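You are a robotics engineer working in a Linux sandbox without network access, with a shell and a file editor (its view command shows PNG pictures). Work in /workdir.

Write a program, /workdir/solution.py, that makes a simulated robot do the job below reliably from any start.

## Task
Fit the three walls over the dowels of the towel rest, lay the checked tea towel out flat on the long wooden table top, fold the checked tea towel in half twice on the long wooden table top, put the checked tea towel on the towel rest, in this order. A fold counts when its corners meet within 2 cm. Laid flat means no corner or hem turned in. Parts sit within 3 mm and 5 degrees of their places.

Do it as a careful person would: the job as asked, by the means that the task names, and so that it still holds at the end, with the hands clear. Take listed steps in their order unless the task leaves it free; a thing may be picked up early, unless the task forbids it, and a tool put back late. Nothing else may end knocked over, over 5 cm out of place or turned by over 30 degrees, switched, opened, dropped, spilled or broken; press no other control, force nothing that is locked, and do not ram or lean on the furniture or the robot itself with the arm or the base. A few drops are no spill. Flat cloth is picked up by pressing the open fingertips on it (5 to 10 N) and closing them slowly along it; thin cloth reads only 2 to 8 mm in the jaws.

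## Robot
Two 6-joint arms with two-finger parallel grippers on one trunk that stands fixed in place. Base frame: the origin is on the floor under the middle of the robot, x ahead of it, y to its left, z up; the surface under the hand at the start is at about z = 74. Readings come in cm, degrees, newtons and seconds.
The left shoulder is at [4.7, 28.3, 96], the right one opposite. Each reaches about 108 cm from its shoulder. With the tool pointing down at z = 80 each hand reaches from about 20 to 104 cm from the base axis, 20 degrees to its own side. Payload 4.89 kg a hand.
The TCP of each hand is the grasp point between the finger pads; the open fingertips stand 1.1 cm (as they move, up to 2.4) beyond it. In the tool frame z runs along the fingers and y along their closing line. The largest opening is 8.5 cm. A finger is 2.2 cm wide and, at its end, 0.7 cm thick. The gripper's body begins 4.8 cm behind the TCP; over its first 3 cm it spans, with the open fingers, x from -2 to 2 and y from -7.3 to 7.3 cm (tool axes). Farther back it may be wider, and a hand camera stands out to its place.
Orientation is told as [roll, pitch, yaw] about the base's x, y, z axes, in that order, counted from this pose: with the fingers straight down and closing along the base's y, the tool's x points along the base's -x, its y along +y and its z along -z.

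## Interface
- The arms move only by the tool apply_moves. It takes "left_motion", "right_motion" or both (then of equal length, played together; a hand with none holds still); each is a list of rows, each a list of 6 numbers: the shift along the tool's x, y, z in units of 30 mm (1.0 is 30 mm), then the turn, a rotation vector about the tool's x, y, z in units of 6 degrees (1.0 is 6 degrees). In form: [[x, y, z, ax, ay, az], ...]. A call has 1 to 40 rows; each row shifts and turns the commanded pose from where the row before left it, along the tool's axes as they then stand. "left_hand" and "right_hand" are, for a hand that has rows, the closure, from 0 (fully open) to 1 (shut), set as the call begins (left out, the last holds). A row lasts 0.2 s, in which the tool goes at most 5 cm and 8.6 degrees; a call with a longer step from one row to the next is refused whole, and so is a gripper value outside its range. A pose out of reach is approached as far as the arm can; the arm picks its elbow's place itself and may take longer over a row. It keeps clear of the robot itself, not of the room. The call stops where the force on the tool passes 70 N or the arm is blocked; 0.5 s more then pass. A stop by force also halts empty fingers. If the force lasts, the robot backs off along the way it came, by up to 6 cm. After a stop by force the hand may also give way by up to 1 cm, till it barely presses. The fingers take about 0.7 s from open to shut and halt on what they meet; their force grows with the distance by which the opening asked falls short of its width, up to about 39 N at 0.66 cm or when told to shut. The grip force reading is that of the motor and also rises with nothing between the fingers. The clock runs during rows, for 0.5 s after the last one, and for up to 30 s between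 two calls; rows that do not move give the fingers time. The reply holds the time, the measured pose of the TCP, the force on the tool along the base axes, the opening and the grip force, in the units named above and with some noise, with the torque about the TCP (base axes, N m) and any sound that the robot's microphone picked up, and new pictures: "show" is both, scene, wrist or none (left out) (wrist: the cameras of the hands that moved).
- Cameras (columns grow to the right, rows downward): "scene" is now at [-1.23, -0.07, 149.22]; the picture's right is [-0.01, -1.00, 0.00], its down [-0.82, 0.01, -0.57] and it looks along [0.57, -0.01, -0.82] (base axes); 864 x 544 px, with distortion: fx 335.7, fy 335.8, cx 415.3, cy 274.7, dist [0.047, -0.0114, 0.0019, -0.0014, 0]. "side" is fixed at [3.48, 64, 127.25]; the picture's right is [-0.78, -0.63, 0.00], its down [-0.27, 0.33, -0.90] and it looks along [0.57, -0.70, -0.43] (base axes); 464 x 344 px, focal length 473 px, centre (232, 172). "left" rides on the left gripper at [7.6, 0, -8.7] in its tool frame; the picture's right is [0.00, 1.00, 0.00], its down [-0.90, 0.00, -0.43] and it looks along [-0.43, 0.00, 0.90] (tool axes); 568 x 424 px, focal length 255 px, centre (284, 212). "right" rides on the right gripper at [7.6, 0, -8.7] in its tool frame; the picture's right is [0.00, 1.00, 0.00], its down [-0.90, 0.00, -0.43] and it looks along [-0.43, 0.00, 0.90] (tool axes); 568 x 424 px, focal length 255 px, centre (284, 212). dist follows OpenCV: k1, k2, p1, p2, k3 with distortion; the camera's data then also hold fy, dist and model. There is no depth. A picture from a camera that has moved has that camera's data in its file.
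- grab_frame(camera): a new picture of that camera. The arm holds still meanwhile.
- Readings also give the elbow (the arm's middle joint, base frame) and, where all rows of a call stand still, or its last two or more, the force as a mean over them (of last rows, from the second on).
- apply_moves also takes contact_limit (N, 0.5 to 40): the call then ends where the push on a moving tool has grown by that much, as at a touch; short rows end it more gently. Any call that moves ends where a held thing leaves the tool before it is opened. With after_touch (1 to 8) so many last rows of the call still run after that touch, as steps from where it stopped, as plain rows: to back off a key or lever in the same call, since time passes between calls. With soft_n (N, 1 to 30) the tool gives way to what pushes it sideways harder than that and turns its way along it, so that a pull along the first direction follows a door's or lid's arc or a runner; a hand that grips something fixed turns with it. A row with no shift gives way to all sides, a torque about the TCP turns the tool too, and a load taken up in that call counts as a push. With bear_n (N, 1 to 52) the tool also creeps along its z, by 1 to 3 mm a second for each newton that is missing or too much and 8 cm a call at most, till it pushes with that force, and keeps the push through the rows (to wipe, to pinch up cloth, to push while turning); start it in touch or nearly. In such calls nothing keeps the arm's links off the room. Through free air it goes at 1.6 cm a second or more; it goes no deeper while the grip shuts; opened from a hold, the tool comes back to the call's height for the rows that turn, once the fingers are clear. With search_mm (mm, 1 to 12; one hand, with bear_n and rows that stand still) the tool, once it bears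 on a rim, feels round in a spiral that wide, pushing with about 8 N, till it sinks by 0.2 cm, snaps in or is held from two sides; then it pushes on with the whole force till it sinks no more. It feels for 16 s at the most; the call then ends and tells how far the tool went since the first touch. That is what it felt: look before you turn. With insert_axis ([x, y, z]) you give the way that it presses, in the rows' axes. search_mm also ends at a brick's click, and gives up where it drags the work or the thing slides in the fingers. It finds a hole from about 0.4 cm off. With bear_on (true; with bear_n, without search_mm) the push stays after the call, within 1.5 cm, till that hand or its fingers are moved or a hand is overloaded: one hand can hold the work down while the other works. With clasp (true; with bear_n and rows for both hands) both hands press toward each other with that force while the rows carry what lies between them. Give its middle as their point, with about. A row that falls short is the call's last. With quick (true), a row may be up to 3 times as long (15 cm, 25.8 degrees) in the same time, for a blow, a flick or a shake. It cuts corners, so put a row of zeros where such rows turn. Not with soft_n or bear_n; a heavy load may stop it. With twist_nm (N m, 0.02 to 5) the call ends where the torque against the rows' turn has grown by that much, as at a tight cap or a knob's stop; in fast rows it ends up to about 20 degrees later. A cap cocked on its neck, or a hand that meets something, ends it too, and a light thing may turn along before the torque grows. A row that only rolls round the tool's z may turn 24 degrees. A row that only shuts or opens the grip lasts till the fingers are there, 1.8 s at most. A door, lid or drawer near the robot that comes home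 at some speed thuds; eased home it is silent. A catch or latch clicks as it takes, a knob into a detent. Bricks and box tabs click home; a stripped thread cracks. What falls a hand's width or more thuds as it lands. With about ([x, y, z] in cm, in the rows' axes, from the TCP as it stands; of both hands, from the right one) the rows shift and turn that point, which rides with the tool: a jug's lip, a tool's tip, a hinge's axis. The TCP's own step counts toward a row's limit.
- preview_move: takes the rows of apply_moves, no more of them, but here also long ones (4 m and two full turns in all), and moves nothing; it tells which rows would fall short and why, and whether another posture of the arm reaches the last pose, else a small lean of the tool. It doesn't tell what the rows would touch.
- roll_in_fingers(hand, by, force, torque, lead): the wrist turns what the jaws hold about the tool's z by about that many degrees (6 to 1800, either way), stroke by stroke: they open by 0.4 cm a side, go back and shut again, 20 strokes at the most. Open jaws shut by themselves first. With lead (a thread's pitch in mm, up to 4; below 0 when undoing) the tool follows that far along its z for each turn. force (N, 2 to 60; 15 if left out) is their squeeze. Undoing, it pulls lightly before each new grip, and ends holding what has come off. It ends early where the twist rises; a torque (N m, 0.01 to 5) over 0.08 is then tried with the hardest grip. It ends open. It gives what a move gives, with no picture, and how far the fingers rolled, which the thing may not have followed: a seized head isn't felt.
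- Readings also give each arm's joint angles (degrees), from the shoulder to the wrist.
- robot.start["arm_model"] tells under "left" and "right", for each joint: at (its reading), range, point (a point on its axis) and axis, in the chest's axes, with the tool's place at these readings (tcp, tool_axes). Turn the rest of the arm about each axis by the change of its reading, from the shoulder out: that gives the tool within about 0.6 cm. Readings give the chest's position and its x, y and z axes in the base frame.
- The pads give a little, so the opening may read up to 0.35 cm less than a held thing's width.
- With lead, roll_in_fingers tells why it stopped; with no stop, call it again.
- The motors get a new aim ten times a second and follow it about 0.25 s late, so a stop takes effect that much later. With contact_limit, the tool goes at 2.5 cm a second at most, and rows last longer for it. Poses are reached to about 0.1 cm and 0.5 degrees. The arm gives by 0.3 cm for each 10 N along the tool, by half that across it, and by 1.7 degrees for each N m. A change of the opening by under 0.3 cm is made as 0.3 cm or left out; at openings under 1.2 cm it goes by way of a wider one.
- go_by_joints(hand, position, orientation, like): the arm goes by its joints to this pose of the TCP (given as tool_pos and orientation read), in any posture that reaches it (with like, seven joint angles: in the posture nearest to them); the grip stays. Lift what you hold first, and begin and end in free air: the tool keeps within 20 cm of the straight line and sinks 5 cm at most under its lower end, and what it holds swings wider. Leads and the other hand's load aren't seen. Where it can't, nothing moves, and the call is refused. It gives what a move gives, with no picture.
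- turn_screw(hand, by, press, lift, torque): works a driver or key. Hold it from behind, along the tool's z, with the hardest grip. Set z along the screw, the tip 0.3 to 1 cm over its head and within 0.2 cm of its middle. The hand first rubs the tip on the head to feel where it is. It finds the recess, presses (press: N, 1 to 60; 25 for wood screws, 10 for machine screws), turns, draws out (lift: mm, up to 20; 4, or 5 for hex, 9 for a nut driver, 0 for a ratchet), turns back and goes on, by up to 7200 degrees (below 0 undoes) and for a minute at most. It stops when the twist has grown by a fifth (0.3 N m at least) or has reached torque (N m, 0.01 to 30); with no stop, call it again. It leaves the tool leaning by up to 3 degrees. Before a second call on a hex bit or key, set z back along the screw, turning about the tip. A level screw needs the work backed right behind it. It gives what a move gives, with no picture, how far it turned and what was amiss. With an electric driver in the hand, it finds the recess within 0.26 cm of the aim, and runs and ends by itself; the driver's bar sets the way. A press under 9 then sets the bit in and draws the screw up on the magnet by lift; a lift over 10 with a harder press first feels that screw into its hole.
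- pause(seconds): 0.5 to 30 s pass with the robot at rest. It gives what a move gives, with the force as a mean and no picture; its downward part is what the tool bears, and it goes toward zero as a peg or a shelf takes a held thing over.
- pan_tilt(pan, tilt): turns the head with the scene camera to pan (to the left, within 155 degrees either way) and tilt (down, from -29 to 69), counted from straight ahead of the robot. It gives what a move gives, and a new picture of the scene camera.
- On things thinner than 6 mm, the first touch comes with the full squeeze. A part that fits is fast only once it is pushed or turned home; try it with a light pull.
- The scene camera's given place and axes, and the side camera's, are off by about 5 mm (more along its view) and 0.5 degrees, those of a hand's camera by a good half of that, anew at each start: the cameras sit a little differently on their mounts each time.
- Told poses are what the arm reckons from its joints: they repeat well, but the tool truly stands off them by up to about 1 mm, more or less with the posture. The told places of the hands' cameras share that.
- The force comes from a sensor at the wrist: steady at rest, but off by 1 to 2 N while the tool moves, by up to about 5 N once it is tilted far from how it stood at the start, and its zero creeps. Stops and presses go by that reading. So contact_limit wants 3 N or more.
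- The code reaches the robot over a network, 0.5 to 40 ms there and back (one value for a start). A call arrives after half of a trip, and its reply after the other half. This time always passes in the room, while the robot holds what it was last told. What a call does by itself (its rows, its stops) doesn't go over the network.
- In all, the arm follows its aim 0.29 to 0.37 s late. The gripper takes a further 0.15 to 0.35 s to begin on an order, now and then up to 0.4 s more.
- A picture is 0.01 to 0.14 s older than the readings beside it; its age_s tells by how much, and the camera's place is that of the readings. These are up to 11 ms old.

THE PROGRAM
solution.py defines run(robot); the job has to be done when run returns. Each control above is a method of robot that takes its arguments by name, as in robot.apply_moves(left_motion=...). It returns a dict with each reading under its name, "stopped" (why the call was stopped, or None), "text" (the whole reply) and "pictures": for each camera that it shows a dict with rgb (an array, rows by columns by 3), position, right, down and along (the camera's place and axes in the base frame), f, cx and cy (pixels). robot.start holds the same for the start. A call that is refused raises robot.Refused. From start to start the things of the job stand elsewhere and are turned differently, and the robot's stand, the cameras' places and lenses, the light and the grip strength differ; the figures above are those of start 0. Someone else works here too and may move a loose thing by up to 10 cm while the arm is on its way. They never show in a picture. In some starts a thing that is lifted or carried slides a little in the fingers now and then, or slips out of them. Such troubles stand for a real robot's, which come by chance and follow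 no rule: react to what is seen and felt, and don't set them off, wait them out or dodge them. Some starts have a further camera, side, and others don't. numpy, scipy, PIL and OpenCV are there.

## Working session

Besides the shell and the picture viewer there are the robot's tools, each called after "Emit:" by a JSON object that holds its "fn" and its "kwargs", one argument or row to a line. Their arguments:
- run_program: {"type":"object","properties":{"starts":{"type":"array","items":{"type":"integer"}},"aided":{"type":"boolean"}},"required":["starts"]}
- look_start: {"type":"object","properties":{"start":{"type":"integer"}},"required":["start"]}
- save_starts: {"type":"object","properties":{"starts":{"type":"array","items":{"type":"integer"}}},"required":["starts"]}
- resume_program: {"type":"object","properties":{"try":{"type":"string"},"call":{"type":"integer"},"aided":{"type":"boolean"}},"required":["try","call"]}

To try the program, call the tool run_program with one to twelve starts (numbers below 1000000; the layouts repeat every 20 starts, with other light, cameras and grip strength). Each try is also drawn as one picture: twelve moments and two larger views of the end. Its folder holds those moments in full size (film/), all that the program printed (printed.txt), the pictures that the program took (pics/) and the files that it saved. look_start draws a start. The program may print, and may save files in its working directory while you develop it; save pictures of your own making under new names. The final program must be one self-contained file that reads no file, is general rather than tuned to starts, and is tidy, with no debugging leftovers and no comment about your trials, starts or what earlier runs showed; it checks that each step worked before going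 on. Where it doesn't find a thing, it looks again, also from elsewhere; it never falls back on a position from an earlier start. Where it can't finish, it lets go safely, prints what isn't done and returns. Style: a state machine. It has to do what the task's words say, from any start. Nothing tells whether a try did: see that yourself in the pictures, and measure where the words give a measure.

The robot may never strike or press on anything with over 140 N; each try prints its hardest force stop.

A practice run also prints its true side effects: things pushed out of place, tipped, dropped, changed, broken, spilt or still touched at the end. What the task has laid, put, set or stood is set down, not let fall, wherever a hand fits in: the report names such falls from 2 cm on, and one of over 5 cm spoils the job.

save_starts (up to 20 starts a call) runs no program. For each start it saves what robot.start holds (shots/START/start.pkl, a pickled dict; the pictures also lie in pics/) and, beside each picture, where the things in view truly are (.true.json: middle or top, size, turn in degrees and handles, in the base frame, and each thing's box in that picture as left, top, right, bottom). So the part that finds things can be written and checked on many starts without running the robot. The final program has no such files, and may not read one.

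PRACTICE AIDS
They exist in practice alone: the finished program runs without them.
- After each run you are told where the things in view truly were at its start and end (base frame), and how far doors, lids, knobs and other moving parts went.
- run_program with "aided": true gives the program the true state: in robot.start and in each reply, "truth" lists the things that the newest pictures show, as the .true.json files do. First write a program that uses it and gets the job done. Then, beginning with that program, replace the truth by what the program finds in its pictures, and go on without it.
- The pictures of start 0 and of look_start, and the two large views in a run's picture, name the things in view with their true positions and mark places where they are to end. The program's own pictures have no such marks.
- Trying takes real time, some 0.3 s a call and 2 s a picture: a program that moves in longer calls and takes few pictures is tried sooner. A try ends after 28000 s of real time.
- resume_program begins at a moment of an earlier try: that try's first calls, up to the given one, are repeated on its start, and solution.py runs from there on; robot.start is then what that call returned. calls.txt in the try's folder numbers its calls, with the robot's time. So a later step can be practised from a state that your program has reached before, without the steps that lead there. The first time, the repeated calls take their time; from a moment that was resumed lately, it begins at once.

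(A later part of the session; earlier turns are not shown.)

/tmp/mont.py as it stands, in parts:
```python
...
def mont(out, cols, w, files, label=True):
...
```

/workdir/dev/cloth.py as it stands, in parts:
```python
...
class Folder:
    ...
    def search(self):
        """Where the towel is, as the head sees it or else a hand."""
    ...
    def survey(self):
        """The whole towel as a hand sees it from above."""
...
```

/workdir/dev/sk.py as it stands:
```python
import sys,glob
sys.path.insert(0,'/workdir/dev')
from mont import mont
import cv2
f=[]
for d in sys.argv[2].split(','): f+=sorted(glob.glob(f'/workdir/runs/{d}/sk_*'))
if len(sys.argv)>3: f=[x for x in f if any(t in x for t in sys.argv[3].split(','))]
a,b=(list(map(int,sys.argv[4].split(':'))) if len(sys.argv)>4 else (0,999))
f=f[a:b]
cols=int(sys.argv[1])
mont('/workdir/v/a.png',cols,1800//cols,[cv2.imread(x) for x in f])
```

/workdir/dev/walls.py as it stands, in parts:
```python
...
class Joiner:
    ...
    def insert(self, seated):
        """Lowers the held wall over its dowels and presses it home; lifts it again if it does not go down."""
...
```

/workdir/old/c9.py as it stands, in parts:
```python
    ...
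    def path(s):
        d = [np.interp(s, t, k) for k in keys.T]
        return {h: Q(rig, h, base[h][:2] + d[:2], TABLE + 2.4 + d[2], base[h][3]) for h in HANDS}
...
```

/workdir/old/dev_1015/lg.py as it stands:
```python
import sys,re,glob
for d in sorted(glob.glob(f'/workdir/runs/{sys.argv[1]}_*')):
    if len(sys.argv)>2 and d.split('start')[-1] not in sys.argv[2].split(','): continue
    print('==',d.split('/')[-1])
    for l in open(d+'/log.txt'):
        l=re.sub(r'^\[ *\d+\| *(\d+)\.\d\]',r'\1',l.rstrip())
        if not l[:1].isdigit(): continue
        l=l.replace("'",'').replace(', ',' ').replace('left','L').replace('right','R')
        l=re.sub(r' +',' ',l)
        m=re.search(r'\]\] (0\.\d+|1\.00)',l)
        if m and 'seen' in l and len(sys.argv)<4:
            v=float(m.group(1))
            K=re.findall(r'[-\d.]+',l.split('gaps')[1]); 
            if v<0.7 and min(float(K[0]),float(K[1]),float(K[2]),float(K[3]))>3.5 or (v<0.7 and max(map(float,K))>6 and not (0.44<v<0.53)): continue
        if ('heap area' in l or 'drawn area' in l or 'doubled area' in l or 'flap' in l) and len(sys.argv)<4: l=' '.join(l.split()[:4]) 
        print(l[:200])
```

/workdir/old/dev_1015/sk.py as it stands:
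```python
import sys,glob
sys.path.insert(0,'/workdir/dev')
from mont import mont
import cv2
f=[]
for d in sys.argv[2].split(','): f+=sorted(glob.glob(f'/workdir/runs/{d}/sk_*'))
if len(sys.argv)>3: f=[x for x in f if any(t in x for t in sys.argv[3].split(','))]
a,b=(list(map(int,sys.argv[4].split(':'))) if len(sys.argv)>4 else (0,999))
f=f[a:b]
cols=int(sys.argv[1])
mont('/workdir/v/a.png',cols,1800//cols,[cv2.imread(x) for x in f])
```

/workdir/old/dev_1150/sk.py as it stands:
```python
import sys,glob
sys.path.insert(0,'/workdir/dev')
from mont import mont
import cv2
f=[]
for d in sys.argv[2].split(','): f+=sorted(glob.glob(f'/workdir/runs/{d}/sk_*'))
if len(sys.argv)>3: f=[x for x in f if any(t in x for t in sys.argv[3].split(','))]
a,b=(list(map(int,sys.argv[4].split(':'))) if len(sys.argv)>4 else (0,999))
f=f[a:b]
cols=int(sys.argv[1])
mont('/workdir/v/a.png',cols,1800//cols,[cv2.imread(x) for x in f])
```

Emit:
{"fn": "run_program", "kwargs": {
  "starts": [61,64,66,70,77,78],
  "aided": true
}}

```text
start 61: the program ran to its end; ended at 876 s after 539 calls; force stops 0; side effects: none; picture: runs/043_start61/film.png
truly, at the start (base frame, cm): towel rest middle [50.6, -16.2, 75.5], turned -89.0 degrees; long wall middle [33.7, -23.0, 75.8], turned -84.0 degrees; short wall middle [27.5, -26.2, 75.8], turned -91.0 degrees; short wall middle [22.8, -29.7, 75.8], turned -90.0 degrees; checked tea towel middle [49.0, 15.9, 76.1], its own corners [[47.9, 25.1, 76.9], [43.0, 11.6, 74.1], [45.2, 6.5, 75.9], [58.1, 23.8, 74.1]], 23% lying open; long wooden table top top [54.0, 5.0, 74.0], turned 90.0 degrees; towel rest top [49.7, -16.2, 75.2], turned -89.0 degrees; towel rest leaflet middle [76.7, -14.4, 87.3], turned -87.0 degrees;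 descaler box middle [44.5, -53.0, 75.4], turned 0.0 degrees; sponge box middle [54.0, -60.5, 75.8], turned -90.0 degrees; glove box middle [31.0, -53.0, 75.3], turned 0.0 degrees; scourer box middle [41.5, -61.5, 75.9], turned 0.0 degrees
truly, at the end (base frame, cm): towel rest middle [50.6, -16.5, 75.5], turned -88.0 degrees; long wall middle [61.6, -16.2, 77.0], turned -89.0 degrees; short wall middle [49.3, -1.7, 77.0], turned 2.0 degrees; short wall middle [50.0, -31.3, 77.0], turned 1.0 degrees; checked tea towel middle [49.9, 16.2, 74.2], its own corners [[35.0, 26.6, 74.1], [35.6, 26.9, 74.1], [65.1, 26.9, 74.6], [64.7, 26.4, 74.2]], 52% lying open; long wooden table top top [54.0, 5.0, 74.0], turned 90.0 degrees; towel rest top [49.7, -16.5, 75.2], turned -88.0 degrees; cutlery cup middle [53.5, 62.5, 78.3], turned -90.0 degrees; drying peg middle [53.5, 69.4, 77.4], turned -90.0 degrees; glass tier middle [39.0, 69.8, 76.1], turned -90.0 degrees; descaler box middle [44.5, -53.0, 75.4], turned 0.0 degrees; glove box middle [31.0, -53.0, 75.3], turned 0.0 degrees; drying peg middle [53.5, 75.2, 77.4], turned -90.0 degrees; scourer box middle [41.5, -61.5, 75.9], turned 0.0 degrees; sponge box middle [54.0, -60.5, 75.8], turned -90.0 degrees
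truly, parts that move: brown carton left top flap turns from 90 (shut) to 0 (open) degrees: 0 at the start, 0 to 0 on the way, 0 at the end; brown carton left wall turns from 90 (shut) to 0 (open) degrees: 2 at the start, 2 to 2 on the way, 2 at the end; brown carton front top flap turns from 90 (shut) to 0 (open) degrees: 0 at the start, 0 to 0 on the way, 0 at the end
Setback in fit_wall: the right hand's move ended early: stopped in row 3 (right hand): the held thing left the tool; the commanded pose is now the measured one
Setback in fit_wall: the right hand's move ended early: stopped in row 4 (right hand): the held thing left the tool; the commanded pose is now the measured one
Setback in lay_again: operands could not be broadcast together with shapes (6,) (2,) 
Setback in lay_again: operands could not be broadcast together with shapes (6,) (2,) 
Setback in lay_again: operands could not be broadcast together with shapes (6,) (2,) 
Setback in lay_again: operands could not be broadcast together with shapes (6,) (2,) 
Not done: the first fold, the second fold, putting the towel on the rest

start 64: the program ran to its end; ended at 620 s after 362 calls; force stops 0; side effects: none; picture: runs/043_start64/film.png
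truly, at the start (base frame, cm): towel rest middle [60.0, -18.6, 75.5], turned -95.0 degrees; long wall middle [43.3, -18.4, 75.8], turned -89.0 degrees; short wall middle [39.3, -24.7, 75.8], turned -87.0 degrees; short wall middle [34.9, -26.0, 75.8], turned -91.0 degrees; checked tea towel middle [53.1, 12.1, 76.2], its own corners [[55.4, 22.2, 75.7], [47.4, 8.7, 74.1], [46.5, 6.3, 75.8], [63.0, 12.9, 74.1]], 22% lying open; long wooden table top top [64.0, 5.0, 74.0], turned 90.0 degrees; towel rest top [59.1, -18.6, 75.2], turned -95.0 degrees; descaler box middle [54.5, -53.0, 75.4], turned 0.0 degrees; glove box middle [41.0, -53.0, 75.3], turned 0.0 degrees; towel rest leaflet middle [86.1, -18.6, 87.3], turned -87.0 degrees
truly, at the end (base frame, cm): towel rest middle [60.0, -18.6, 75.5], turned -95.0 degrees; long wall middle [71.1, -19.5, 77.0], turned -95.0 degrees; short wall middle [60.3, -3.8, 77.0], turned -5.0 degrees; short wall middle [57.9, -33.3, 77.0], turned -4.0 degrees; checked tea towel middle [54.4, 24.0, 74.3], its own corners [[41.2, 46.5, 74.1], [43.9, 4.1, 74.1], [69.2, 3.2, 74.3], [69.9, 44.2, 74.1]], 89% lying open; long wooden table top top [64.0, 5.0, 74.0], turned 90.0 degrees; towel rest top [59.1, -18.6, 75.2], turned -95.0 degrees; glove box middle [41.0, -53.0, 75.3], turned 0.0 degrees; glass tier middle [49.0, 69.8, 76.1], turned -90.0 degrees; cutlery cup middle [63.5, 62.5, 78.3], turned -90.0 degrees; descaler box middle [54.5, -53.0, 75.4], turned 0.0 degrees; drying peg middle [63.5, 69.4, 77.4], turned -90.0 degrees; dish soap box middle [39.0, -61.5, 75.5], turned 0.0 degrees; scourer box middle [51.5, -61.5, 75.9], turned 0.0 degrees
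truly, parts that move: brown carton left wall turns from 90 (shut) to 0 (open) degrees: 2 at the start, 2 to 2 on the way, 2 at the end; brown carton left top flap turns from 90 (shut) to 0 (open) degrees: 0 at the start, 0 to 0 on the way, 0 at the end; brown carton left bottom flap turns from 90 (shut) to 0 (open) degrees: 0 at the start, 0 to 0 on the way, 0 at the end
Setback in lay_again: operands could not be broadcast together with shapes (6,) (2,) 
Setback in lay_again: operands could not be broadcast together with shapes (6,) (2,) 
Setback in lay_again: operands could not be broadcast together with shapes (6,) (2,) 
Setback in lay_again: operands could not be broadcast together with shapes (6,) (2,) 
Setback in lay_again: operands could not be broadcast together with shapes (6,) (2,) 
Setback in lay_again: operands could not be broadcast together with shapes (6,) (2,) 
Setback in lay_again: operands could not be broadcast together with shapes (6,) (2,) 
Setback in lay_again: operands could not be broadcast together with shapes (6,) (2,) 
Not done: laying the towel flat, the first fold, the second fold, putting the towel on the rest

start 66: the program ran to its end; ended at 860 s after 496 calls; force stops 0; side effects: none; picture: runs/043_start66/film.png
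truly, at the start (base frame, cm): towel rest middle [63.9, -26.7, 75.5], turned 89.0 degrees; long wall middle [47.6, -37.2, 75.8], turned -88.0 degrees; short wall middle [43.0, -41.1, 75.8], turned -88.0 degrees; short wall middle [38.4, -35.5, 75.8], turned -85.0 degrees; checked tea towel middle [67.5, 4.6, 76.2], its own corners [[68.3, 15.1, 76.2], [57.4, 0.4, 74.1], [62.6, -2.1, 76.3], [78.1, 10.3, 74.1]], 27% lying open; long wooden table top top [69.0, -10.0, 74.0], turned 90.0 degrees; towel rest top [64.8, -26.7, 75.2], turned 89.0 degrees; descaler box middle [59.5, -68.0, 75.4], turned 0.0 degrees; glove box middle [46.0, -68.0, 75.3], turned 0.0 degrees; scourer box middle [56.5, -76.5, 75.9], turned 0.0 degrees; dish soap box middle [44.0, -76.5, 75.5], turned 0.0 degrees; sponge box middle [69.0, -75.5, 75.8], turned -90.0 degrees
truly, at the end (base frame, cm): towel rest middle [63.9, -26.7, 75.5], turned 89.0 degrees; long wall middle [52.8, -26.4, 77.0], turned -91.0 degrees; short wall middle [64.6, -41.5, 77.0], turned -1.0 degrees; short wall middle [65.1, -11.9, 77.0], turned -1.0 degrees; checked tea towel middle [60.6, 14.8, 74.4], its own corners [[75.1, 36.1, 74.1], [74.5, -5.4, 74.1], [49.7, -8.0, 74.1], [48.8, 34.1, 74.1]], 88% lying open; long wooden table top top [69.0, -10.0, 74.0], turned 90.0 degrees; towel rest top [64.8, -26.7, 75.2], turned 89.0 degrees; glass tier middle [54.0, 54.8, 76.1], turned -90.0 degrees; cutlery cup middle [68.5, 47.5, 78.3], turned -90.0 degrees; drying peg middle [68.5, 54.4, 77.4], turned -90.0 degrees; corner cap middle [40.0, 74.9, 75.1], turned -90.0 degrees; drying peg middle [68.5, 60.2, 77.4], turned -90.0 degrees; drying peg middle [68.5, 66.0, 77.4], turned -90.0 degrees
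truly, parts that move: brown carton left bottom flap turns from 90 (shut) to 0 (open) degrees: 0 at the start, 0 to 0 on the way, 0 at the end; brown carton left wall turns from 90 (shut) to 0 (open) degrees: 2 at the start, 2 to 2 on the way, 2 at the end
Setback in fit_wall: the right hand's move ended early: stopped in row 15 (right hand): the held thing left the tool; the commanded pose is now the measured one
Setback in fit_wall: the left hand did not get the wall
Setback in fit_wall: the wall did not come squarely into the fingers
Setback in lay_again: operands could not be broadcast together with shapes (6,) (2,) 
Setback in lay_again: operands could not be broadcast together with shapes (6,) (2,) 
Setback in lay_again: operands could not be broadcast together with shapes (6,) (2,) 
Setback in lay_again: operands could not be broadcast together with shapes (6,) (2,) 
Setback in lay_again: operands could not be broadcast together with shapes (6,) (2,) 
Not done: laying the towel flat, the first fold, the second fold, putting the towel on the rest

start 70: the program ran to its end; ended at 618 s after 324 calls; force stops 0; side effects: none; picture: runs/043_start70/film.png
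truly, at the start (base frame, cm): towel rest middle [80.9, -15.0, 75.5], turned 84.0 degrees; long wall middle [62.3, -25.8, 75.8], turned -90.0 degrees; short wall middle [58.5, -27.5, 75.8], turned -89.0 degrees; short wall middle [52.4, -21.6, 75.8], turned -91.0 degrees; checked tea towel middle [73.9, 22.5, 76.0], its own corners [[74.0, 32.3, 76.0], [69.5, 17.6, 74.1], [70.0, 14.9, 77.4], [84.1, 29.0, 74.1]], 23% lying open; long wooden table top top [84.0, 5.0, 74.0], turned 90.0 degrees; towel rest top [81.8, -15.1, 75.2], turned 84.0 degrees
truly, at the end (base frame, cm): towel rest middle [80.9, -15.2, 75.5], turned 84.0 degrees; long wall middle [69.9, -13.9, 77.0], turned -96.0 degrees; short wall middle [80.2, -30.0, 77.0], turned -6.0 degrees; short wall middle [83.4, -0.6, 77.0], turned -6.0 degrees; checked tea towel middle [73.0, 27.3, 74.4], its own corners [[88.5, 10.4, 75.4], [87.4, 46.6, 74.5], [59.4, 50.2, 74.1], [67.3, 9.4, 74.4]], 79% lying open; long wooden table top top [84.0, 5.0, 74.0], turned 90.0 degrees; towel rest top [81.8, -15.3, 75.2], turned 84.0 degrees; glove box middle [61.0, -53.0, 75.3], turned 0.0 degrees
truly, parts that move: brown carton left bottom flap turns from 90 (shut) to 0 (open) degrees: 0 at the start, 0 to 0 on the way, 0 at the end; brown carton front bottom flap turns from 90 (shut) to 0 (open) degrees: 0 at the start, 0 to 0 on the way, 0 at the end; brown carton left wall turns from 90 (shut) to 0 (open) degrees: 2 at the start, 2 to 2 on the way, 2 at the end
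Setback in lay_again: operands could not be broadcast together with shapes (6,) (2,) 
Setback in lay_again: operands could not be broadcast together with shapes (6,) (2,) 
Setback in lay_again: operands could not be broadcast together with shapes (6,) (2,) 
Setback in lay_again: operands could not be broadcast together with shapes (6,) (2,) 
Setback in lay_again: operands could not be broadcast together with shapes (6,) (2,) 
Setback in lay_again: operands could not be broadcast together with shapes (6,) (2,) 
Setback in lay_again: operands could not be broadcast together with shapes (6,) (2,) 
Setback in lay_again: operands could not be broadcast together with shapes (6,) (2,) 
Not done: laying the towel flat, the first fold, the second fold, putting the towel on the rest

start 77: the program ran to its end; ended at 905 s after 487 calls; force stops 0; side effects: none; picture: runs/043_start77/film.png
truly, at the start (base frame, cm): towel rest middle [61.2, -32.3, 75.5], turned -85.0 degrees; long wall middle [44.8, -16.6, 75.8], turned -89.0 degrees; short wall middle [37.1, -18.1, 75.8], turned -90.0 degrees; short wall middle [32.9, -29.7, 75.8], turned 85.0 degrees; checked tea towel middle [56.9, 17.1, 76.0], its own corners [[52.3, 27.0, 75.1], [52.9, 11.4, 74.1], [53.8, 8.8, 76.4], [62.3, 24.3, 74.1]], 29% lying open; long wooden table top top [64.0, 5.0, 74.0], turned 90.0 degrees; towel rest top [60.4, -32.4, 75.2], turned -85.0 degrees; descaler box middle [54.5, -53.0, 75.4], turned 0.0 degrees; towel rest leaflet middle [86.3, -21.3, 87.3], turned -90.0 degrees; sponge box middle [64.0, -60.5, 75.8], turned -90.0 degrees; glove box middle [41.0, -53.0, 75.3], turned 0.0 degrees; scourer box middle [51.5, -61.5, 75.9], turned 0.0 degrees; dish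 soap box middle [39.0, -61.5, 75.5], turned 0.0 degrees
truly, at the end (base frame, cm): towel rest middle [61.1, -32.4, 75.5], turned -85.0 degrees; long wall middle [72.2, -31.5, 77.0], turned -85.0 degrees; short wall middle [59.1, -17.7, 77.0], turned 5.0 degrees; short wall middle [61.4, -47.3, 77.0], turned -175.0 degrees; checked tea towel middle [42.9, 7.5, 74.8], its own corners [[37.0, 30.9, 74.9], [37.1, -4.7, 74.1], [57.9, -13.3, 74.4], [48.5, 11.6, 74.9]], 42% lying open; long wooden table top top [64.0, 5.0, 74.0], turned 90.0 degrees; towel rest top [60.2, -32.5, 75.2], turned -85.0 degrees; glove box middle [41.0, -53.0, 75.3], turned 0.0 degrees; glass tier middle [49.0, 69.8, 76.1], turned -90.0 degrees; cutlery cup middle [63.5, 62.5, 78.3], turned -90.0 degrees; descaler box middle [54.5, -53.0, 75.4], turned 0.0 degrees; drying peg middle [63.5, 69.4, 77.4], turned -90.0 degrees; dish soap box middle [39.0, -61.5, 75.5], turned 0.0 degrees; scourer box middle [51.5, -61.5, 75.9], turned 0.0 degrees
truly, parts that move: brown carton left wall turns from 90 (shut) to 0 (open) degrees: 2 at the start, 2 to 2 on the way, 2 at the end; brown carton left bottom flap turns from 90 (shut) to 0 (open) degrees: 0 at the start, 0 to 0 on the way, 0 at the end; brown carton left top flap turns from 90 (shut) to 0 (open) degrees: 0 at the start, 0 to 0 on the way, 0 at the end; brown carton front top flap turns from 90 (shut) to 0 (open) degrees: 0 at the start, 0 to 0 on the way, 0 at the end; brown carton front bottom flap turns from 90 (shut) to 0 (open) degrees: 0 at the start, 0 to 0 on the way, 0 at the end
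Setback in fit_wall: the right hand's move ended early: stopped in row 8 (right hand): the held thing left the tool; the commanded pose is now the measured one
Setback in fit_wall: the right hand's move ended early: stopped in row 3 (right hand): the held thing left the tool; the commanded pose is now the measured one
Setback in lay_again: operands could not be broadcast together with shapes (6,) (2,) 
Setback in lay_again: operands could not be broadcast together with shapes (6,) (2,) 
Setback in lay_again: operands could not be broadcast together with shapes (6,) (2,) 
Setback in lay_again: operands could not be broadcast together with shapes (6,) (2,) 
Setback in lay_again: operands could not be broadcast together with shapes (6,) (2,) 
Not done: laying the towel flat, the first fold, the second fold, putting the towel on the rest

start 78: the program ran to its end; ended at 792 s after 480 calls; force stops 0; side effects: none; picture: runs/043_start78/film.png
truly, at the start (base frame, cm): towel rest middle [65.9, -14.5, 75.5], turned -97.0 degrees; long wall middle [48.4, -13.6, 75.8], turned -88.0 degrees; short wall middle [43.6, -10.4, 75.8], turned -93.0 degrees; short wall middle [39.0, -13.4, 75.8], turned -89.0 degrees; checked tea towel middle [60.2, 29.7, 76.2], its own corners [[64.4, 39.2, 74.8], [51.6, 28.5, 74.1], [54.0, 23.3, 76.3], [68.9, 29.5, 74.1]], 27% lying open; long wooden table top top [69.0, 10.0, 74.0], turned 90.0 degrees; towel rest top [65.0, -14.4, 75.2], turned -97.0 degrees; descaler box middle [59.5, -48.0, 75.4], turned 0.0 degrees; glove box middle [46.0, -48.0, 75.3], turned 0.0 degrees; towel rest leaflet middle [91.6, -11.1, 87.3], turned -89.0 degrees; sponge box middle [69.0, -55.5, 75.8], turned -90.0 degrees;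 scourer box middle [56.5, -56.5, 75.9], turned 0.0 degrees; dish soap box middle [44.0, -56.5, 75.5], turned 0.0 degrees
truly, at the end (base frame, cm): towel rest middle [65.9, -14.5, 75.5], turned -97.0 degrees; long wall middle [76.9, -15.8, 77.0], turned -97.0 degrees; short wall middle [66.8, 0.3, 77.0], turned -7.0 degrees; short wall middle [63.3, -29.1, 77.0], turned -7.0 degrees; checked tea towel middle [60.4, 27.9, 74.3], its own corners [[72.6, 46.9, 74.1], [74.0, 6.5, 74.1], [50.8, 7.9, 74.1], [47.5, 50.1, 74.1]], 88% lying open; long wooden table top top [69.0, 10.0, 74.0], turned 90.0 degrees; towel rest top [65.0, -14.4, 75.2], turned -97.0 degrees; glove box middle [46.0, -48.0, 75.3], turned 0.0 degrees; descaler box middle [59.5, -48.0, 75.4], turned 0.0 degrees; dish soap box middle [44.0, -56.5, 75.5], turned 0.0 degrees; scourer box middle [56.5, -56.5, 75.9], turned 0.0 degrees; glass tier middle [54.0, 74.8, 76.1], turned -90.0 degrees; cutlery cup middle [68.5, 67.5, 78.3], turned -90.0 degrees
truly, parts that move: brown carton left bottom flap turns from 90 (shut) to 0 (open) degrees: 0 at the start, 0 to 0 on the way, 0 at the end; brown carton left wall turns from 90 (shut) to 0 (open) degrees: 2 at the start, 2 to 2 on the way, 2 at the end; brown carton front bottom flap turns from 90 (shut) to 0 (open) degrees: 0 at the start, 0 to 0 on the way, 0 at the end; brown carton left top flap turns from 90 (shut) to 0 (open) degrees: 0 at the start, 0 to 0 on the way, 0 at the end; brown carton front top flap turns from 90 (shut) to 0 (open) degrees: 0 at the start, 0 to 0 on the way, 0 at the end
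Setback in locate_rest: the towel rest was not found
Setback in fit_wall: the right hand's move ended early: stopped in row 2 (right hand): the held thing left the tool; the commanded pose is now the measured one
Setback in fit_wall: the right hand's move ended early: stopped in row 2 (right hand): the held thing left the tool; the commanded pose is now the measured one
Setback in lay_again: operands could not be broadcast together with shapes (6,) (2,) 
Setback in lay_again: operands could not be broadcast together with shapes (6,) (2,) 
Setback in lay_again: operands could not be broadcast together with shapes (6,) (2,) 
Setback in lay_again: operands could not be broadcast together with shapes (6,) (2,) 
Setback in lay_again: operands could not be broadcast together with shapes (6,) (2,) 
Setback in lay_again: operands could not be broadcast together with shapes (6,) (2,) 
Setback in lay_again: operands could not be broadcast together with shapes (6,) (2,) 
Setback in lay_again: operands could not be broadcast together with shapes (6,) (2,) 
Not done: laying the towel flat, the first fold, the second fold, putting the towel on the rest
```

```bash
cd /workdir; python3 dev/lg.py 043 | grep -v "Traceback\|lay_again\|^$" | cut -c1-330; python3 dev/sk.py 9 043_start61,043_start64,043_start66 snap2
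```

```text
== 043_start61
 ins-0.0 | shift [ 27.39 -26.33 88.77] 1.60 0 0.00 2.80 [ 0.06 -0.02 -0.14 0.18 -0.14 0.2 ] | closed 1.60 [0.4 0.3 4. ] | short R [ 36.45 -9.02 83.48 -68.2 -0.15 -0.17] [49.46 -4.42 83.5 0.99 0. 0. ]
145 SETBACK fit_wall the R hands move ended early: stopped in row 3 (R hand): the held thing L the tool; the commanded pose is now the ins0.3 | shift [ 22.7 -29.8 90. ] 1.60 0 0.00 2.80 [ 0.02 -0.01 -0.1 -0.05 0.08 -0.21] | closed 1.60 [-0.3 0.1 3.6] | short R [ 38.01 -16.13 83.48 -60.6 0.22 0.01] [ 49.86 -28.02 83.5 0.93 0. 0. 
229 SETBACK fit_wall the R hands move ended early: stopped in row 4 (R hand): the held thing L the tool; the commanded pose is now the ins1.6 | searched [-0.04 -0.38 -0.09 -0.09 0.21 -0.49] [0. 0.3 0.8] | open 0.23 | 19.3x18.3 d6.5 a279
279 draw_out | pL0.28 | open 0.29 | 15.7x31.9 d7.6 a366
315 double_over | phL0.24 | pR0.32 | span 53.01 | open 0.57 | 21.3x46.1 d11.9 a681
392 open_out | flap 32.589096 22.43 | phL0.88 R0.0 | pR0.96 | span 39.49 | open 0.95 | 28.9x43.7 d1.8
454 smooth | slack 2.91 | slack 1.80 | open 1.00 | 29.3x44.4 d1.6
491 smooth | slack 0.67 | slack 1.23 | open 1.00 | 29.4x44.5 d1.6
541 smooth | slack 0.33 | slack 0.92 | open 1.00 | 29.2x44.4 d1.7
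580 smooth | slack 0.53 | slack 0.72 | open 1.00 | 29.3x44.5 d1.7
631 smooth | slack 0.46 | slack 0.78 | open 1.00 | 29.3x44.5 d1.7
665 smooth | slack 0.39 | slack 0.81 | open 1.00 | 29.2x44.5 d1.6
714 smooth | slack 0.45 | slack 0.74 | open 1.00 | 29.3x44.5 d1.6
751 smooth | slack 0.39 | slack 1.41 | open 1.00 | 29.3x44.5 d1.6
802 smooth | slack 0.45 | slack 1.16 | open 1.00 | 29.4x44.5 d0.8
838 fold_across | pR0.28 L0.24
869 give_up
874 clear_hands
== 043_start64
 ins-0.0 ins0.0 ins-0.0 | open 0.22 | 16.4x20.4 d4.0 a257
189 draw_out | pL0.39 | open 0.25 | 13.6x27.6 d2.9 a303
222 double_over | phL0.27 | phR0.27 | span 48.68 | open 0.60 | 23.9x49.4 d14.8 a717
294 open_out | flap 43.607086 16.25 | pL0.27 R0.12 | pR1.2 | span 38.66 | open 0.91 | 28.8x43.1 d3.3 a1148
418 draw_out | phL0.27 | open 0.39 | 15.0x41.2 d6.0 a438
453 double_over | phL0.33 | pR0.27 | span 47.46 | open 0.60 | 25.3x42.6 d15.8 a736
526 open_out | flap -28.67604 21.71 | pL0.0 R0.39 | pL0.27 | span 38.56 | open 0.89 | 28.6x42.3 d3.0 a1134
613 give_up
619 clear_hands
== 043_start66
 ins-0.0 ins0.0 | short R [ 65.01 -14.97 83.52 -1.2 0.2 0.1 ] [ 64.96 -14.82 83.5 -0.86 0. 0. ]
149 SETBACK fit_wall the R hands move ended early: stopped in row 15 (R hand): the held thing L the tool; the commanded pose is now th | face 0.084200606 3.60 | face 0.025412709 1.60 | stray long [ 66.79 -21.27 171. ] upR [array([ 64.08 -17.16 161. ])] [(l [52.8 -26.4 77.0] -91.0 0) (s [64.6 -41.5 77.0] -1.0 0) (s [61.1 -16.6 78
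201 SETBACK fit_wall the L hand did not get the wall | face 0.12533258 3.60 | face 0.030304223 1.60 | stray short [ 46.05 -17.75 90. ] upR [array([ 46.16 -17.06 89. ])] [(l [52.8 -26.4 77.0] -91.0 0) (s [64.6 -41.5 77.0] -1.0 0) (s [46.1 -17.1 74.8] -9 | shift [ 46.16 -17.06 89. ] 3.60 0 0.00 7.80 [-0.02 0.1 -0.03 0.3 0.3 -0. ] 
243 SETBACK fit_wall the wall did not come squarely into the fingers | face 0.11715716 3.60 | face 0.03387502 1.60 | stray short [ 37.27 -15.24 90. ] upR [array([ 37.15 -14.54 91. ])] [(l [52.8 -26.4 77.0] -91.0 0) (s [64.6 -41.5 77.0] -1.0 0) (s [37.0 -14.6 74.8] -8 | shift [ 37.15 -14.54 91. ] 3.60 0 0.00 7.80 [ 0.02 -0.09 0.0
345 draw_out | pL0.2 | open 0.28 | 27.7x16.2 d5.8 a345
376 double_over | pL0.26 | pR0.49 | span 42.75 | open 0.48 | 21.0x39.4 d10.2 a590
449 draw_out | phL0.23 | open 0.36 | 18.7x39.8 d10.0 a433
484 double_over | phL0.26 | phR0.33 | span 52.39 | open 0.51 | 20.8x46.3 d12.1 a614
556 open_out | flap -29.759155 20.79 | phL0.0 R1.12 | pL0.23 | span 37.92 | open 0.91 | 28.1x43.6 d2.1 a1169
685 draw_out | pL0.26 | open 0.41 | 14.5x42.6 d7.3 a486
722 double_over | pL0.33 | phR0.36 | span 52.21 | open 0.56 | 22.2x49.1 d13.0 a671
796 open_out | flap 34.060745 22.42 | phL0.26 R0.0 | pR0.26 | span 39.38 | open 0.88 | 28.1x42.0 d3.5 a1109
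853 give_up
858 clear_hands
== 043_start70
 ins0.0 ins0.0 ins1.6 | searched [-0.01 -0.33 -0.03 -0.54 0.6 -0.07] [0.1 0.6 1.7] | open 0.23 | 19.0x19.1 d5.2 a286
181 draw_out | pL0.36 | open 0.37 | 19.9x31.2 d8.3 a455
216 double_over | pL0.24 | pR0.32 | span 50.06 | open 0.60 | 23.3x48.3 d11.9 a731
289 open_out | flap -32.296555 23.65 | phL0.24 R0.32 | span 40.16 | open 0.82 | 27.8x42.8 d5.7 a1041
413 draw_out | pL0.36 | open 0.34 | 13.3x41.4 d4.4 a389
449 double_over | pL0.28 | pR0.28 | span 53.45 | open 0.60 | 22.7x48.7 d12.3 a727
527 open_out | flap -37.8266 22.26 | pL0.24 R0.32 | span 35.86 | open 0.79 | 28.1x41.0 d5.7 a995
610 give_up
616 clear_hands
== 043_start77
80 SETBACK fit_wall the R hands move ended early: stopped in row 8 (R hand): the held thing L the tool; the commanded pose is now the | face 0.03 3.60 | face 0.06259264 1.60 | stray long [ 53.07 -21.89 90. ] upR [array([ 54.08 -22.49 93.22])] [(l [54.1 -22.4 77.0] -87.0 0) (s [37.1 -18.1 75.8] -90.0 0) (s [32.9 -29.7 75.8] 8 | s
175 SETBACK fit_wall the R hands move ended early: stopped in row 3 (R hand): the held thing L the tool; the commanded pose is now the ins0.0 ins1.6 | searched [-0.41 -0.13 -0.05 0.12 0.04 -0.5 ] [0.8 0.3 1.1] | open 0.29 | 20.4x20.8 d3.9 a361
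262 draw_out | pL0.27 | open 0.33 | 18.0x35.3 d11.1 a398
297 double_over | pL0.3 | pR0.23 | span 49.82 | open 0.50 | 27.5x38.0 d18.7 a598
374 open_out | flap 41.662537 21.30 | phL0.23 R0.27 | span 35.26 | open 0.72 | 27.6x35.4 d2.9 a906
422 draw_out | phL0.27 | open 0.30 | 14.4x39.9 d7.8 a339
462 double_over | pL0.0 | pL0.19 | pR0.23 | span 47.41 | open 0.53 | 22.6x46.8 d14.6 a642
550 open_out | flap 35.098633 23.01 | pL0.3 R0.23 | span 39.91 | open 0.86 | 28.0x42.0 d6.7 a1083
667 draw_out | pL0.42 | open 0.35 | 13.7x37.8 d7.2 a389
705 double_over | pL0.42 | pR0.3 | span 43.10 | open 0.53 | 23.4x43.1 d14.3 a652
780 draw_out | pL0.46 | open 0.41 | 14.8x45.2 d7.3 a474
828 double_over | pL0.42 | pR0.3 | span 40.06
899 give_up
903 clear_hands
== 043_start78
52 SETBACK locate_rest the towel rest was not found | short R [ 48.24 -10.54 82.26 -88. 0.1 0.1 ] [ 48.23 -10.55 82.33 -88. 0.01 -0.2 ]
178 SETBACK fit_wall the R hands move ended early: stopped in row 2 (R hand): the held thing L the tool; the commanded pose is now the | short R [ 47.78 -10.51 82.31 -86.6 -0.21 0.19] [ 47.81 -10.51 82.29 -86.6 -0.39 -0.12]
202 SETBACK fit_wall the R hands move ended early: stopped in row 2 (R hand): the held thing L the tool; the commanded pose is now the | face 0.16781238 3.60 | face 0.025902718 1.60 | stray long [ 49.71 -13.67 93. ] upR [array([ 49.59 -13.28 93.5 ])] [(l [49.7 -13.5 75.4] -86.0 82) (s [43.6 -10.4 75.8] -93.0 0) (s [39.0 -13.4 75
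373 draw_out | pL0.32 | open 0.32 | 17.0x33.0 d7.8 a382
408 double_over | pL0.23 | pR0.2 | span 48.10 | open 0.58 | 23.3x47.2 d12.4 a722
483 open_out | flap 40.213524 19.49 | pL0.29 R0.23 | span 38.50 | open 0.90 | 28.9x42.6 d2.5 a1143
601 draw_out | pL0.17 | open 0.40 | 16.1x38.3 d7.9 a494
635 double_over | pL0.23 | phR0.2 | span 54.10 | open 0.56 | 20.0x47.0 d9.3 a674
709 open_out | flap -30.382935 19.51 | phL0.29 R0.23 | span 40.06 | open 0.88 | 28.4x41.8 d3.4 a1115
784 give_up
790 clear_hands
```

View /workdir/v/a.png

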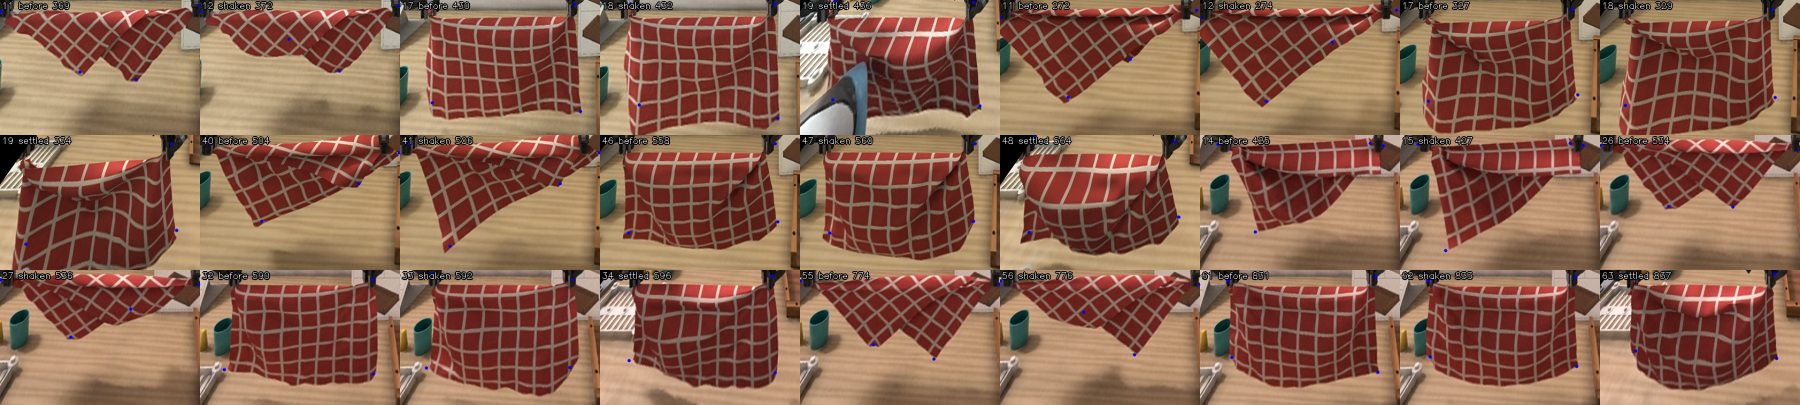

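```bash
cd /workdir; cat > /tmp/t.py <<'E'
import sys,glob,re,cv2
sys.path.insert(0,'/workdir/dev'); from mont import mont
ims=[]
for s,times in ((61,(454,491,541,802,838)),(64,(343,575)),(66,(607,845)),(70,(338,575)),(77,(422,597)),(78,(530,757))):
    d=f'/workdir/runs/043_start{s}'
    ts=[float(re.search(r'\| *([\d.]+)\]',l).group(1)) for l in open(d+'/log.txt') if '   seen' in l]
    fs=sorted(glob.glob(d+'/sk_*survey.png'))
    for t in times:
        k=min(range(len(ts)),key=lambda i:abs(ts[i]-t)); ims.append(cv2.imread(fs[k]))
mont('/workdir/v/a.png',5,360,ims)
E
python3 /tmp/t.py
```

```text
(no output)
```

View /workdir/v/a.png

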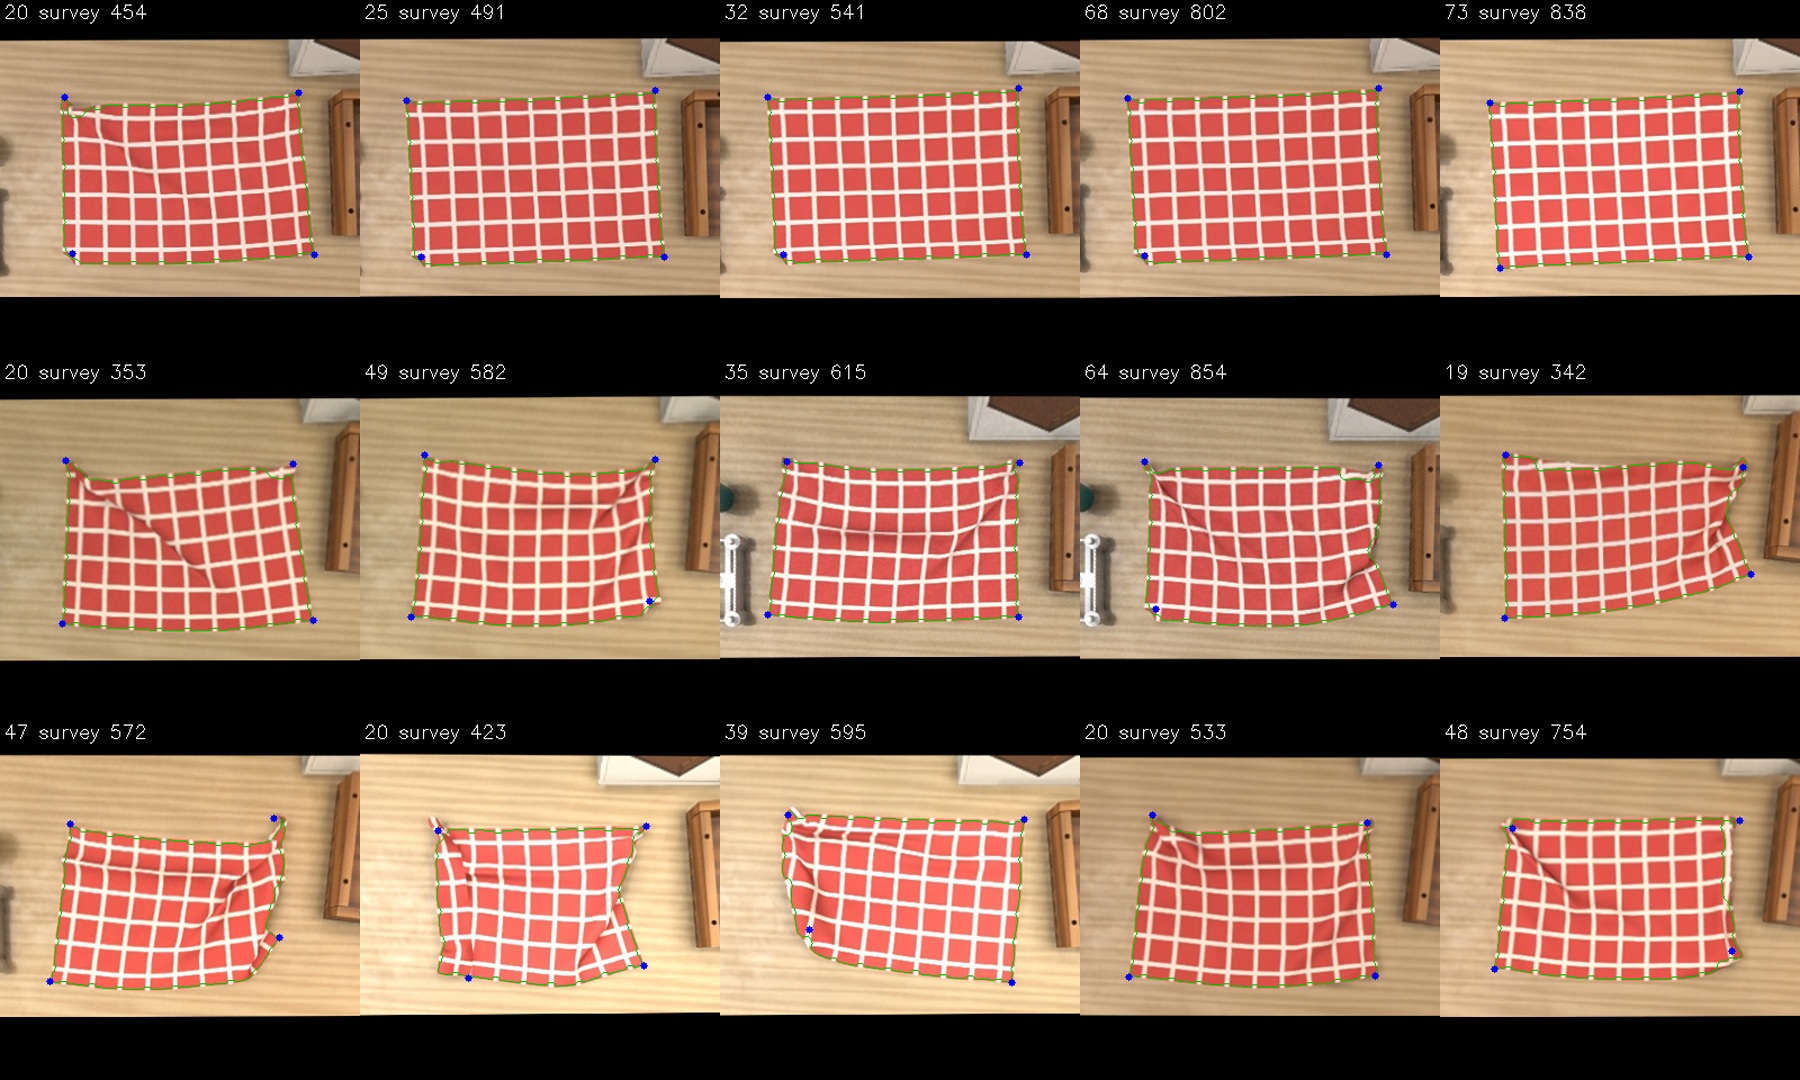

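```bash
cd /workdir; for s in 61 78; do echo == $s; grep -n -B7 "held thing left" runs/043_start$s/trace.txt | grep -v "^\d*-  *\[" | cut -c1-200 | grep -v "^[0-9]*[-:]  *\["; done; head -20 runs/043_start78/log.txt | cut -c1-200
```

```text
== 61
61-136.1 apply_moves [16] {} r [ 32.35 -10.29  91.39 -88.9    0.2    0.2 ] F[-0.4  0.2  0.4] w8.52 g0  
62-138.3 apply_moves [3] {'right_hand': 0.6235294117647059} r [ 32.46 -10.51  80.81 -89.3   -0.     0.  ] F[0.  0.4 0.8] w3.24 g0  
63-139.2 apply_moves [1] {} r [ 32.45 -10.44  80.62 -89.3   -0.     0.1 ] F[0.4 0.  0.6] w3.24 g0  
64-140.1 apply_moves [1] {} r [ 32.46 -10.46  80.73 -89.3   -0.     0.  ] F[0.1 0.1 0.4] w3.24 g0  
65-141.9 apply_moves [6] {'contact_limit': 8} r [ 32.48 -10.4   77.79 -88.8   -0.     0.1 ] F[0.3 0.4 0.8] w3.24 g0  
66-143.4 apply_moves [1] {'right_hand': 1.0} r [ 32.47 -10.41  77.79 -88.8   -0.     0.1 ] F[0.2 0.2 0.2] w1.60 g32  
67-144.6 apply_moves [3] {} r [ 32.44 -10.45  83.48 -88.8   -0.     0.1 ] F[ 0.2  0.1 -0.8] w1.60 g32  
68:145.7 apply_moves [12] {} r [ 36.45  -9.02  83.48 -68.2   -0.15  -0.17] F[-0.3  0.1  0.1] w0.00 g23 stopped in row 3 (right hand): the held thing left the tool; the commanded pose is now the measur
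--
108-220.8 apply_moves [1] {} r [ 32.46 -10.6   80.71 -89.    -0.3    0.09] F[0.1 0.4 0.5] w3.24 g0  
109-221.7 apply_moves [1] {} r [ 32.55 -10.62  80.7  -89.     0.3    0.21] F[-0.1  0.2  0.5] w3.24 g0  
110-222.5 apply_moves [1] {} r [ 32.42 -10.61  80.7  -88.5   -0.29  -0.21] F[0.1 0.1 0.5] w3.24 g0  
111-223.4 apply_moves [1] {} r [ 32.55 -10.66  80.72 -88.9    0.2    0.2 ] F[0.2 0.3 0.3] w3.24 g0  
112-225.2 apply_moves [6] {'contact_limit': 8} r [ 32.48 -10.69  77.75 -88.9    0.11  -0.3 ] F[0.1 0.2 0.6] w3.24 g0  
113-226.5 apply_moves [1] {'right_hand': 1.0} r [ 32.47 -10.69  77.75 -88.9    0.01  -0.3 ] F[0.6 0.2 0.6] w1.60 g33  
114-227.8 apply_moves [3] {} r [ 32.49 -10.69  83.38 -88.9    0.01  -0.3 ] F[ 0.6  0.6 -0.6] w1.60 g34  
115:229.1 apply_moves [12] {} r [ 38.01 -16.13  83.48 -60.6    0.22   0.01] F[0.2 0.1 0.5] w0.00 g24 stopped in row 4 (right hand): the held thing left the tool; the commanded pose is now the measured
== 78
61-164.3 apply_moves [9] {'right_hand': 0.0} r [ 66.48 -14.43 103.34   0.2   -0.     0.3 ] F[-0.2 -0.3 -0.4] w8.53 g0  
62-166.5 apply_moves [7] {'right_hand': 0.0} r [ 47.41 -14.62 102.37   0.2    0.1    0.  ] F[ 0.6 -0.2  0.1] w8.53 g0  
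63-168.6 apply_moves [6] {'right_hand': 0.0} r [ 56.4  -14.48 116.36  -0.3    0.1   -0.  ] F[-0.2 -0.6 -0.3] w8.53 g0  
64-172.4 apply_moves [16] {} r [ 48.3  -10.52  91.47 -88.1   -0.4   -0.01] F[ 0.3 -0.8  0.2] w8.53 g0  
65-174.7 apply_moves [3] {'right_hand': 0.6235294117647059} r [ 48.22 -10.56  80.67 -88.     0.01  -0.2 ] F[-0.4 -0.3 -0.1] w3.16 g0  
66-176.5 apply_moves [6] {'contact_limit': 8} r [ 48.23 -10.55  77.84 -88.     0.01  -0.2 ] F[ 0.2 -0.6  0.1] w3.16 g0  
67-177.8 apply_moves [1] {'right_hand': 1.0} r [ 48.23 -10.55  77.83 -88.     0.01  -0.2 ] F[-0.3 -0.9  0.2] w1.59 g32  
68:178.9 apply_moves [2] {} r [ 48.24 -10.54  82.26 -88.     0.1    0.1 ] F[-0.1 -0.3 -0.6] w0.00 g26 stopped in row 2 (right hand): the held thing left the tool; the commanded pose is now the measure
--
75-194.6 apply_moves [3] {'right_hand': 0.6474983617239856} r [ 47.87 -10.56  80.75 -86.6    0.08   0.31] F[-0.3 -0.3  0.6] w2.99 g0  
76-195.5 apply_moves [1] {} r [ 47.82 -10.47  80.67 -87.1    0.21  -0.19] F[-0.5 -0.5  0.2] w2.99 g0  
77-196.3 apply_moves [1] {} r [ 47.85 -10.54  80.68 -86.6   -0.29  -0.22] F[-0.3 -0.5 -0.4] w2.99 g0  
78-197.2 apply_moves [1] {} r [ 47.9  -10.54  80.73 -86.6    0.08   0.31] F[ 0.2 -0.2 -0.2] w2.99 g0  
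79-198.0 apply_moves [1] {} r [ 47.89 -10.54  80.74 -87.1    0.21  -0.19] F[-0.5 -0.3 -0.4] w2.99 g0  
80-199.9 apply_moves [6] {'contact_limit': 8} r [ 47.81 -10.51  77.79 -86.6   -0.39  -0.12] F[ 0.1 -0.4  0.5] w2.99 g0  
81-201.1 apply_moves [1] {'right_hand': 1.0} r [ 47.81 -10.51  77.79 -86.6   -0.39  -0.12] F[-0.2 -0.5  0.6] w1.59 g32  
82:202.4 apply_moves [2] {} r [ 47.78 -10.51  82.31 -86.6   -0.21   0.19] F[-0.3 -0.7 -0.8] w0.00 g24 stopped in row 2 (right hand): the held thing left the tool; the commanded pose is now the measure
[   0|  0.0] STATE locate_rest
[  92| 52.0] SETBACK locate_rest the towel rest was not found
[  92| 52.0] STATE put_wall_back
[  94| 53.7] STATE locate_rest
[ 177|106.1] STATE calibrate
[ 215|136.6] calibrated left [ 0.33  0.08 -0.19 -0.07  0.36  0.21] [ 65.93 -14.4  -96.79] 0.04 [6, 6, 4, 4, 5, 4, 6]
[ 215|136.6] STATE locate_rest
[ 215|136.6] STATE calibrate
[ 246|161.8] calibrated right [ 0.41 -0.12  0.49 -0.01  0.49 -0.74] [ 65.85 -14.53 -97.04] 0.04 [6, 4, 3, 0, 3, 4, 3]
[ 246|161.8] STATE locate_rest
[ 246|161.8] STATE check_walls
[ 250|164.3] inspect [ 65.85 -14.53 -97.06] [0, 1, 2, 3, 4, 5] set() [0.02 0.07 0.02 0.03 0.03 0.04]
[ 250|164.3] STATE fit_wall
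[ 253|166.5] walls [('short', array([ 43.58, -10.4 ,  87.14])), ('short', array([ 38.93, -13.45,  90.81])), ('long', array([ 48.38, -13.65,  91.74]))] []
[ 269|178.9]    short right [ 48.24 -10.54  82.26 -88.     0.1    0.1 ] [ 48.23 -10.55  82.33 -88.     0.01  -0.2 ]
[ 269|178.9] SETBACK fit_wall the right hand's move ended early: stopped in row 2 (right hand): the held thing left the tool; the commanded pose is now the measured one
[ 269|178.9] STATE put_wall_back
[ 271|180.4] STATE locate_rest
[ 271|180.4] STATE check_walls
[ 276|184.2] inspect [ 65.84 -14.56 -97.07] [0, 1, 2, 3, 4, 5] set() [0.04 0.02 0.02 0.04 0.02 0.01]grep: warning: stray \ before d
grep: warning: stray \ before d
```

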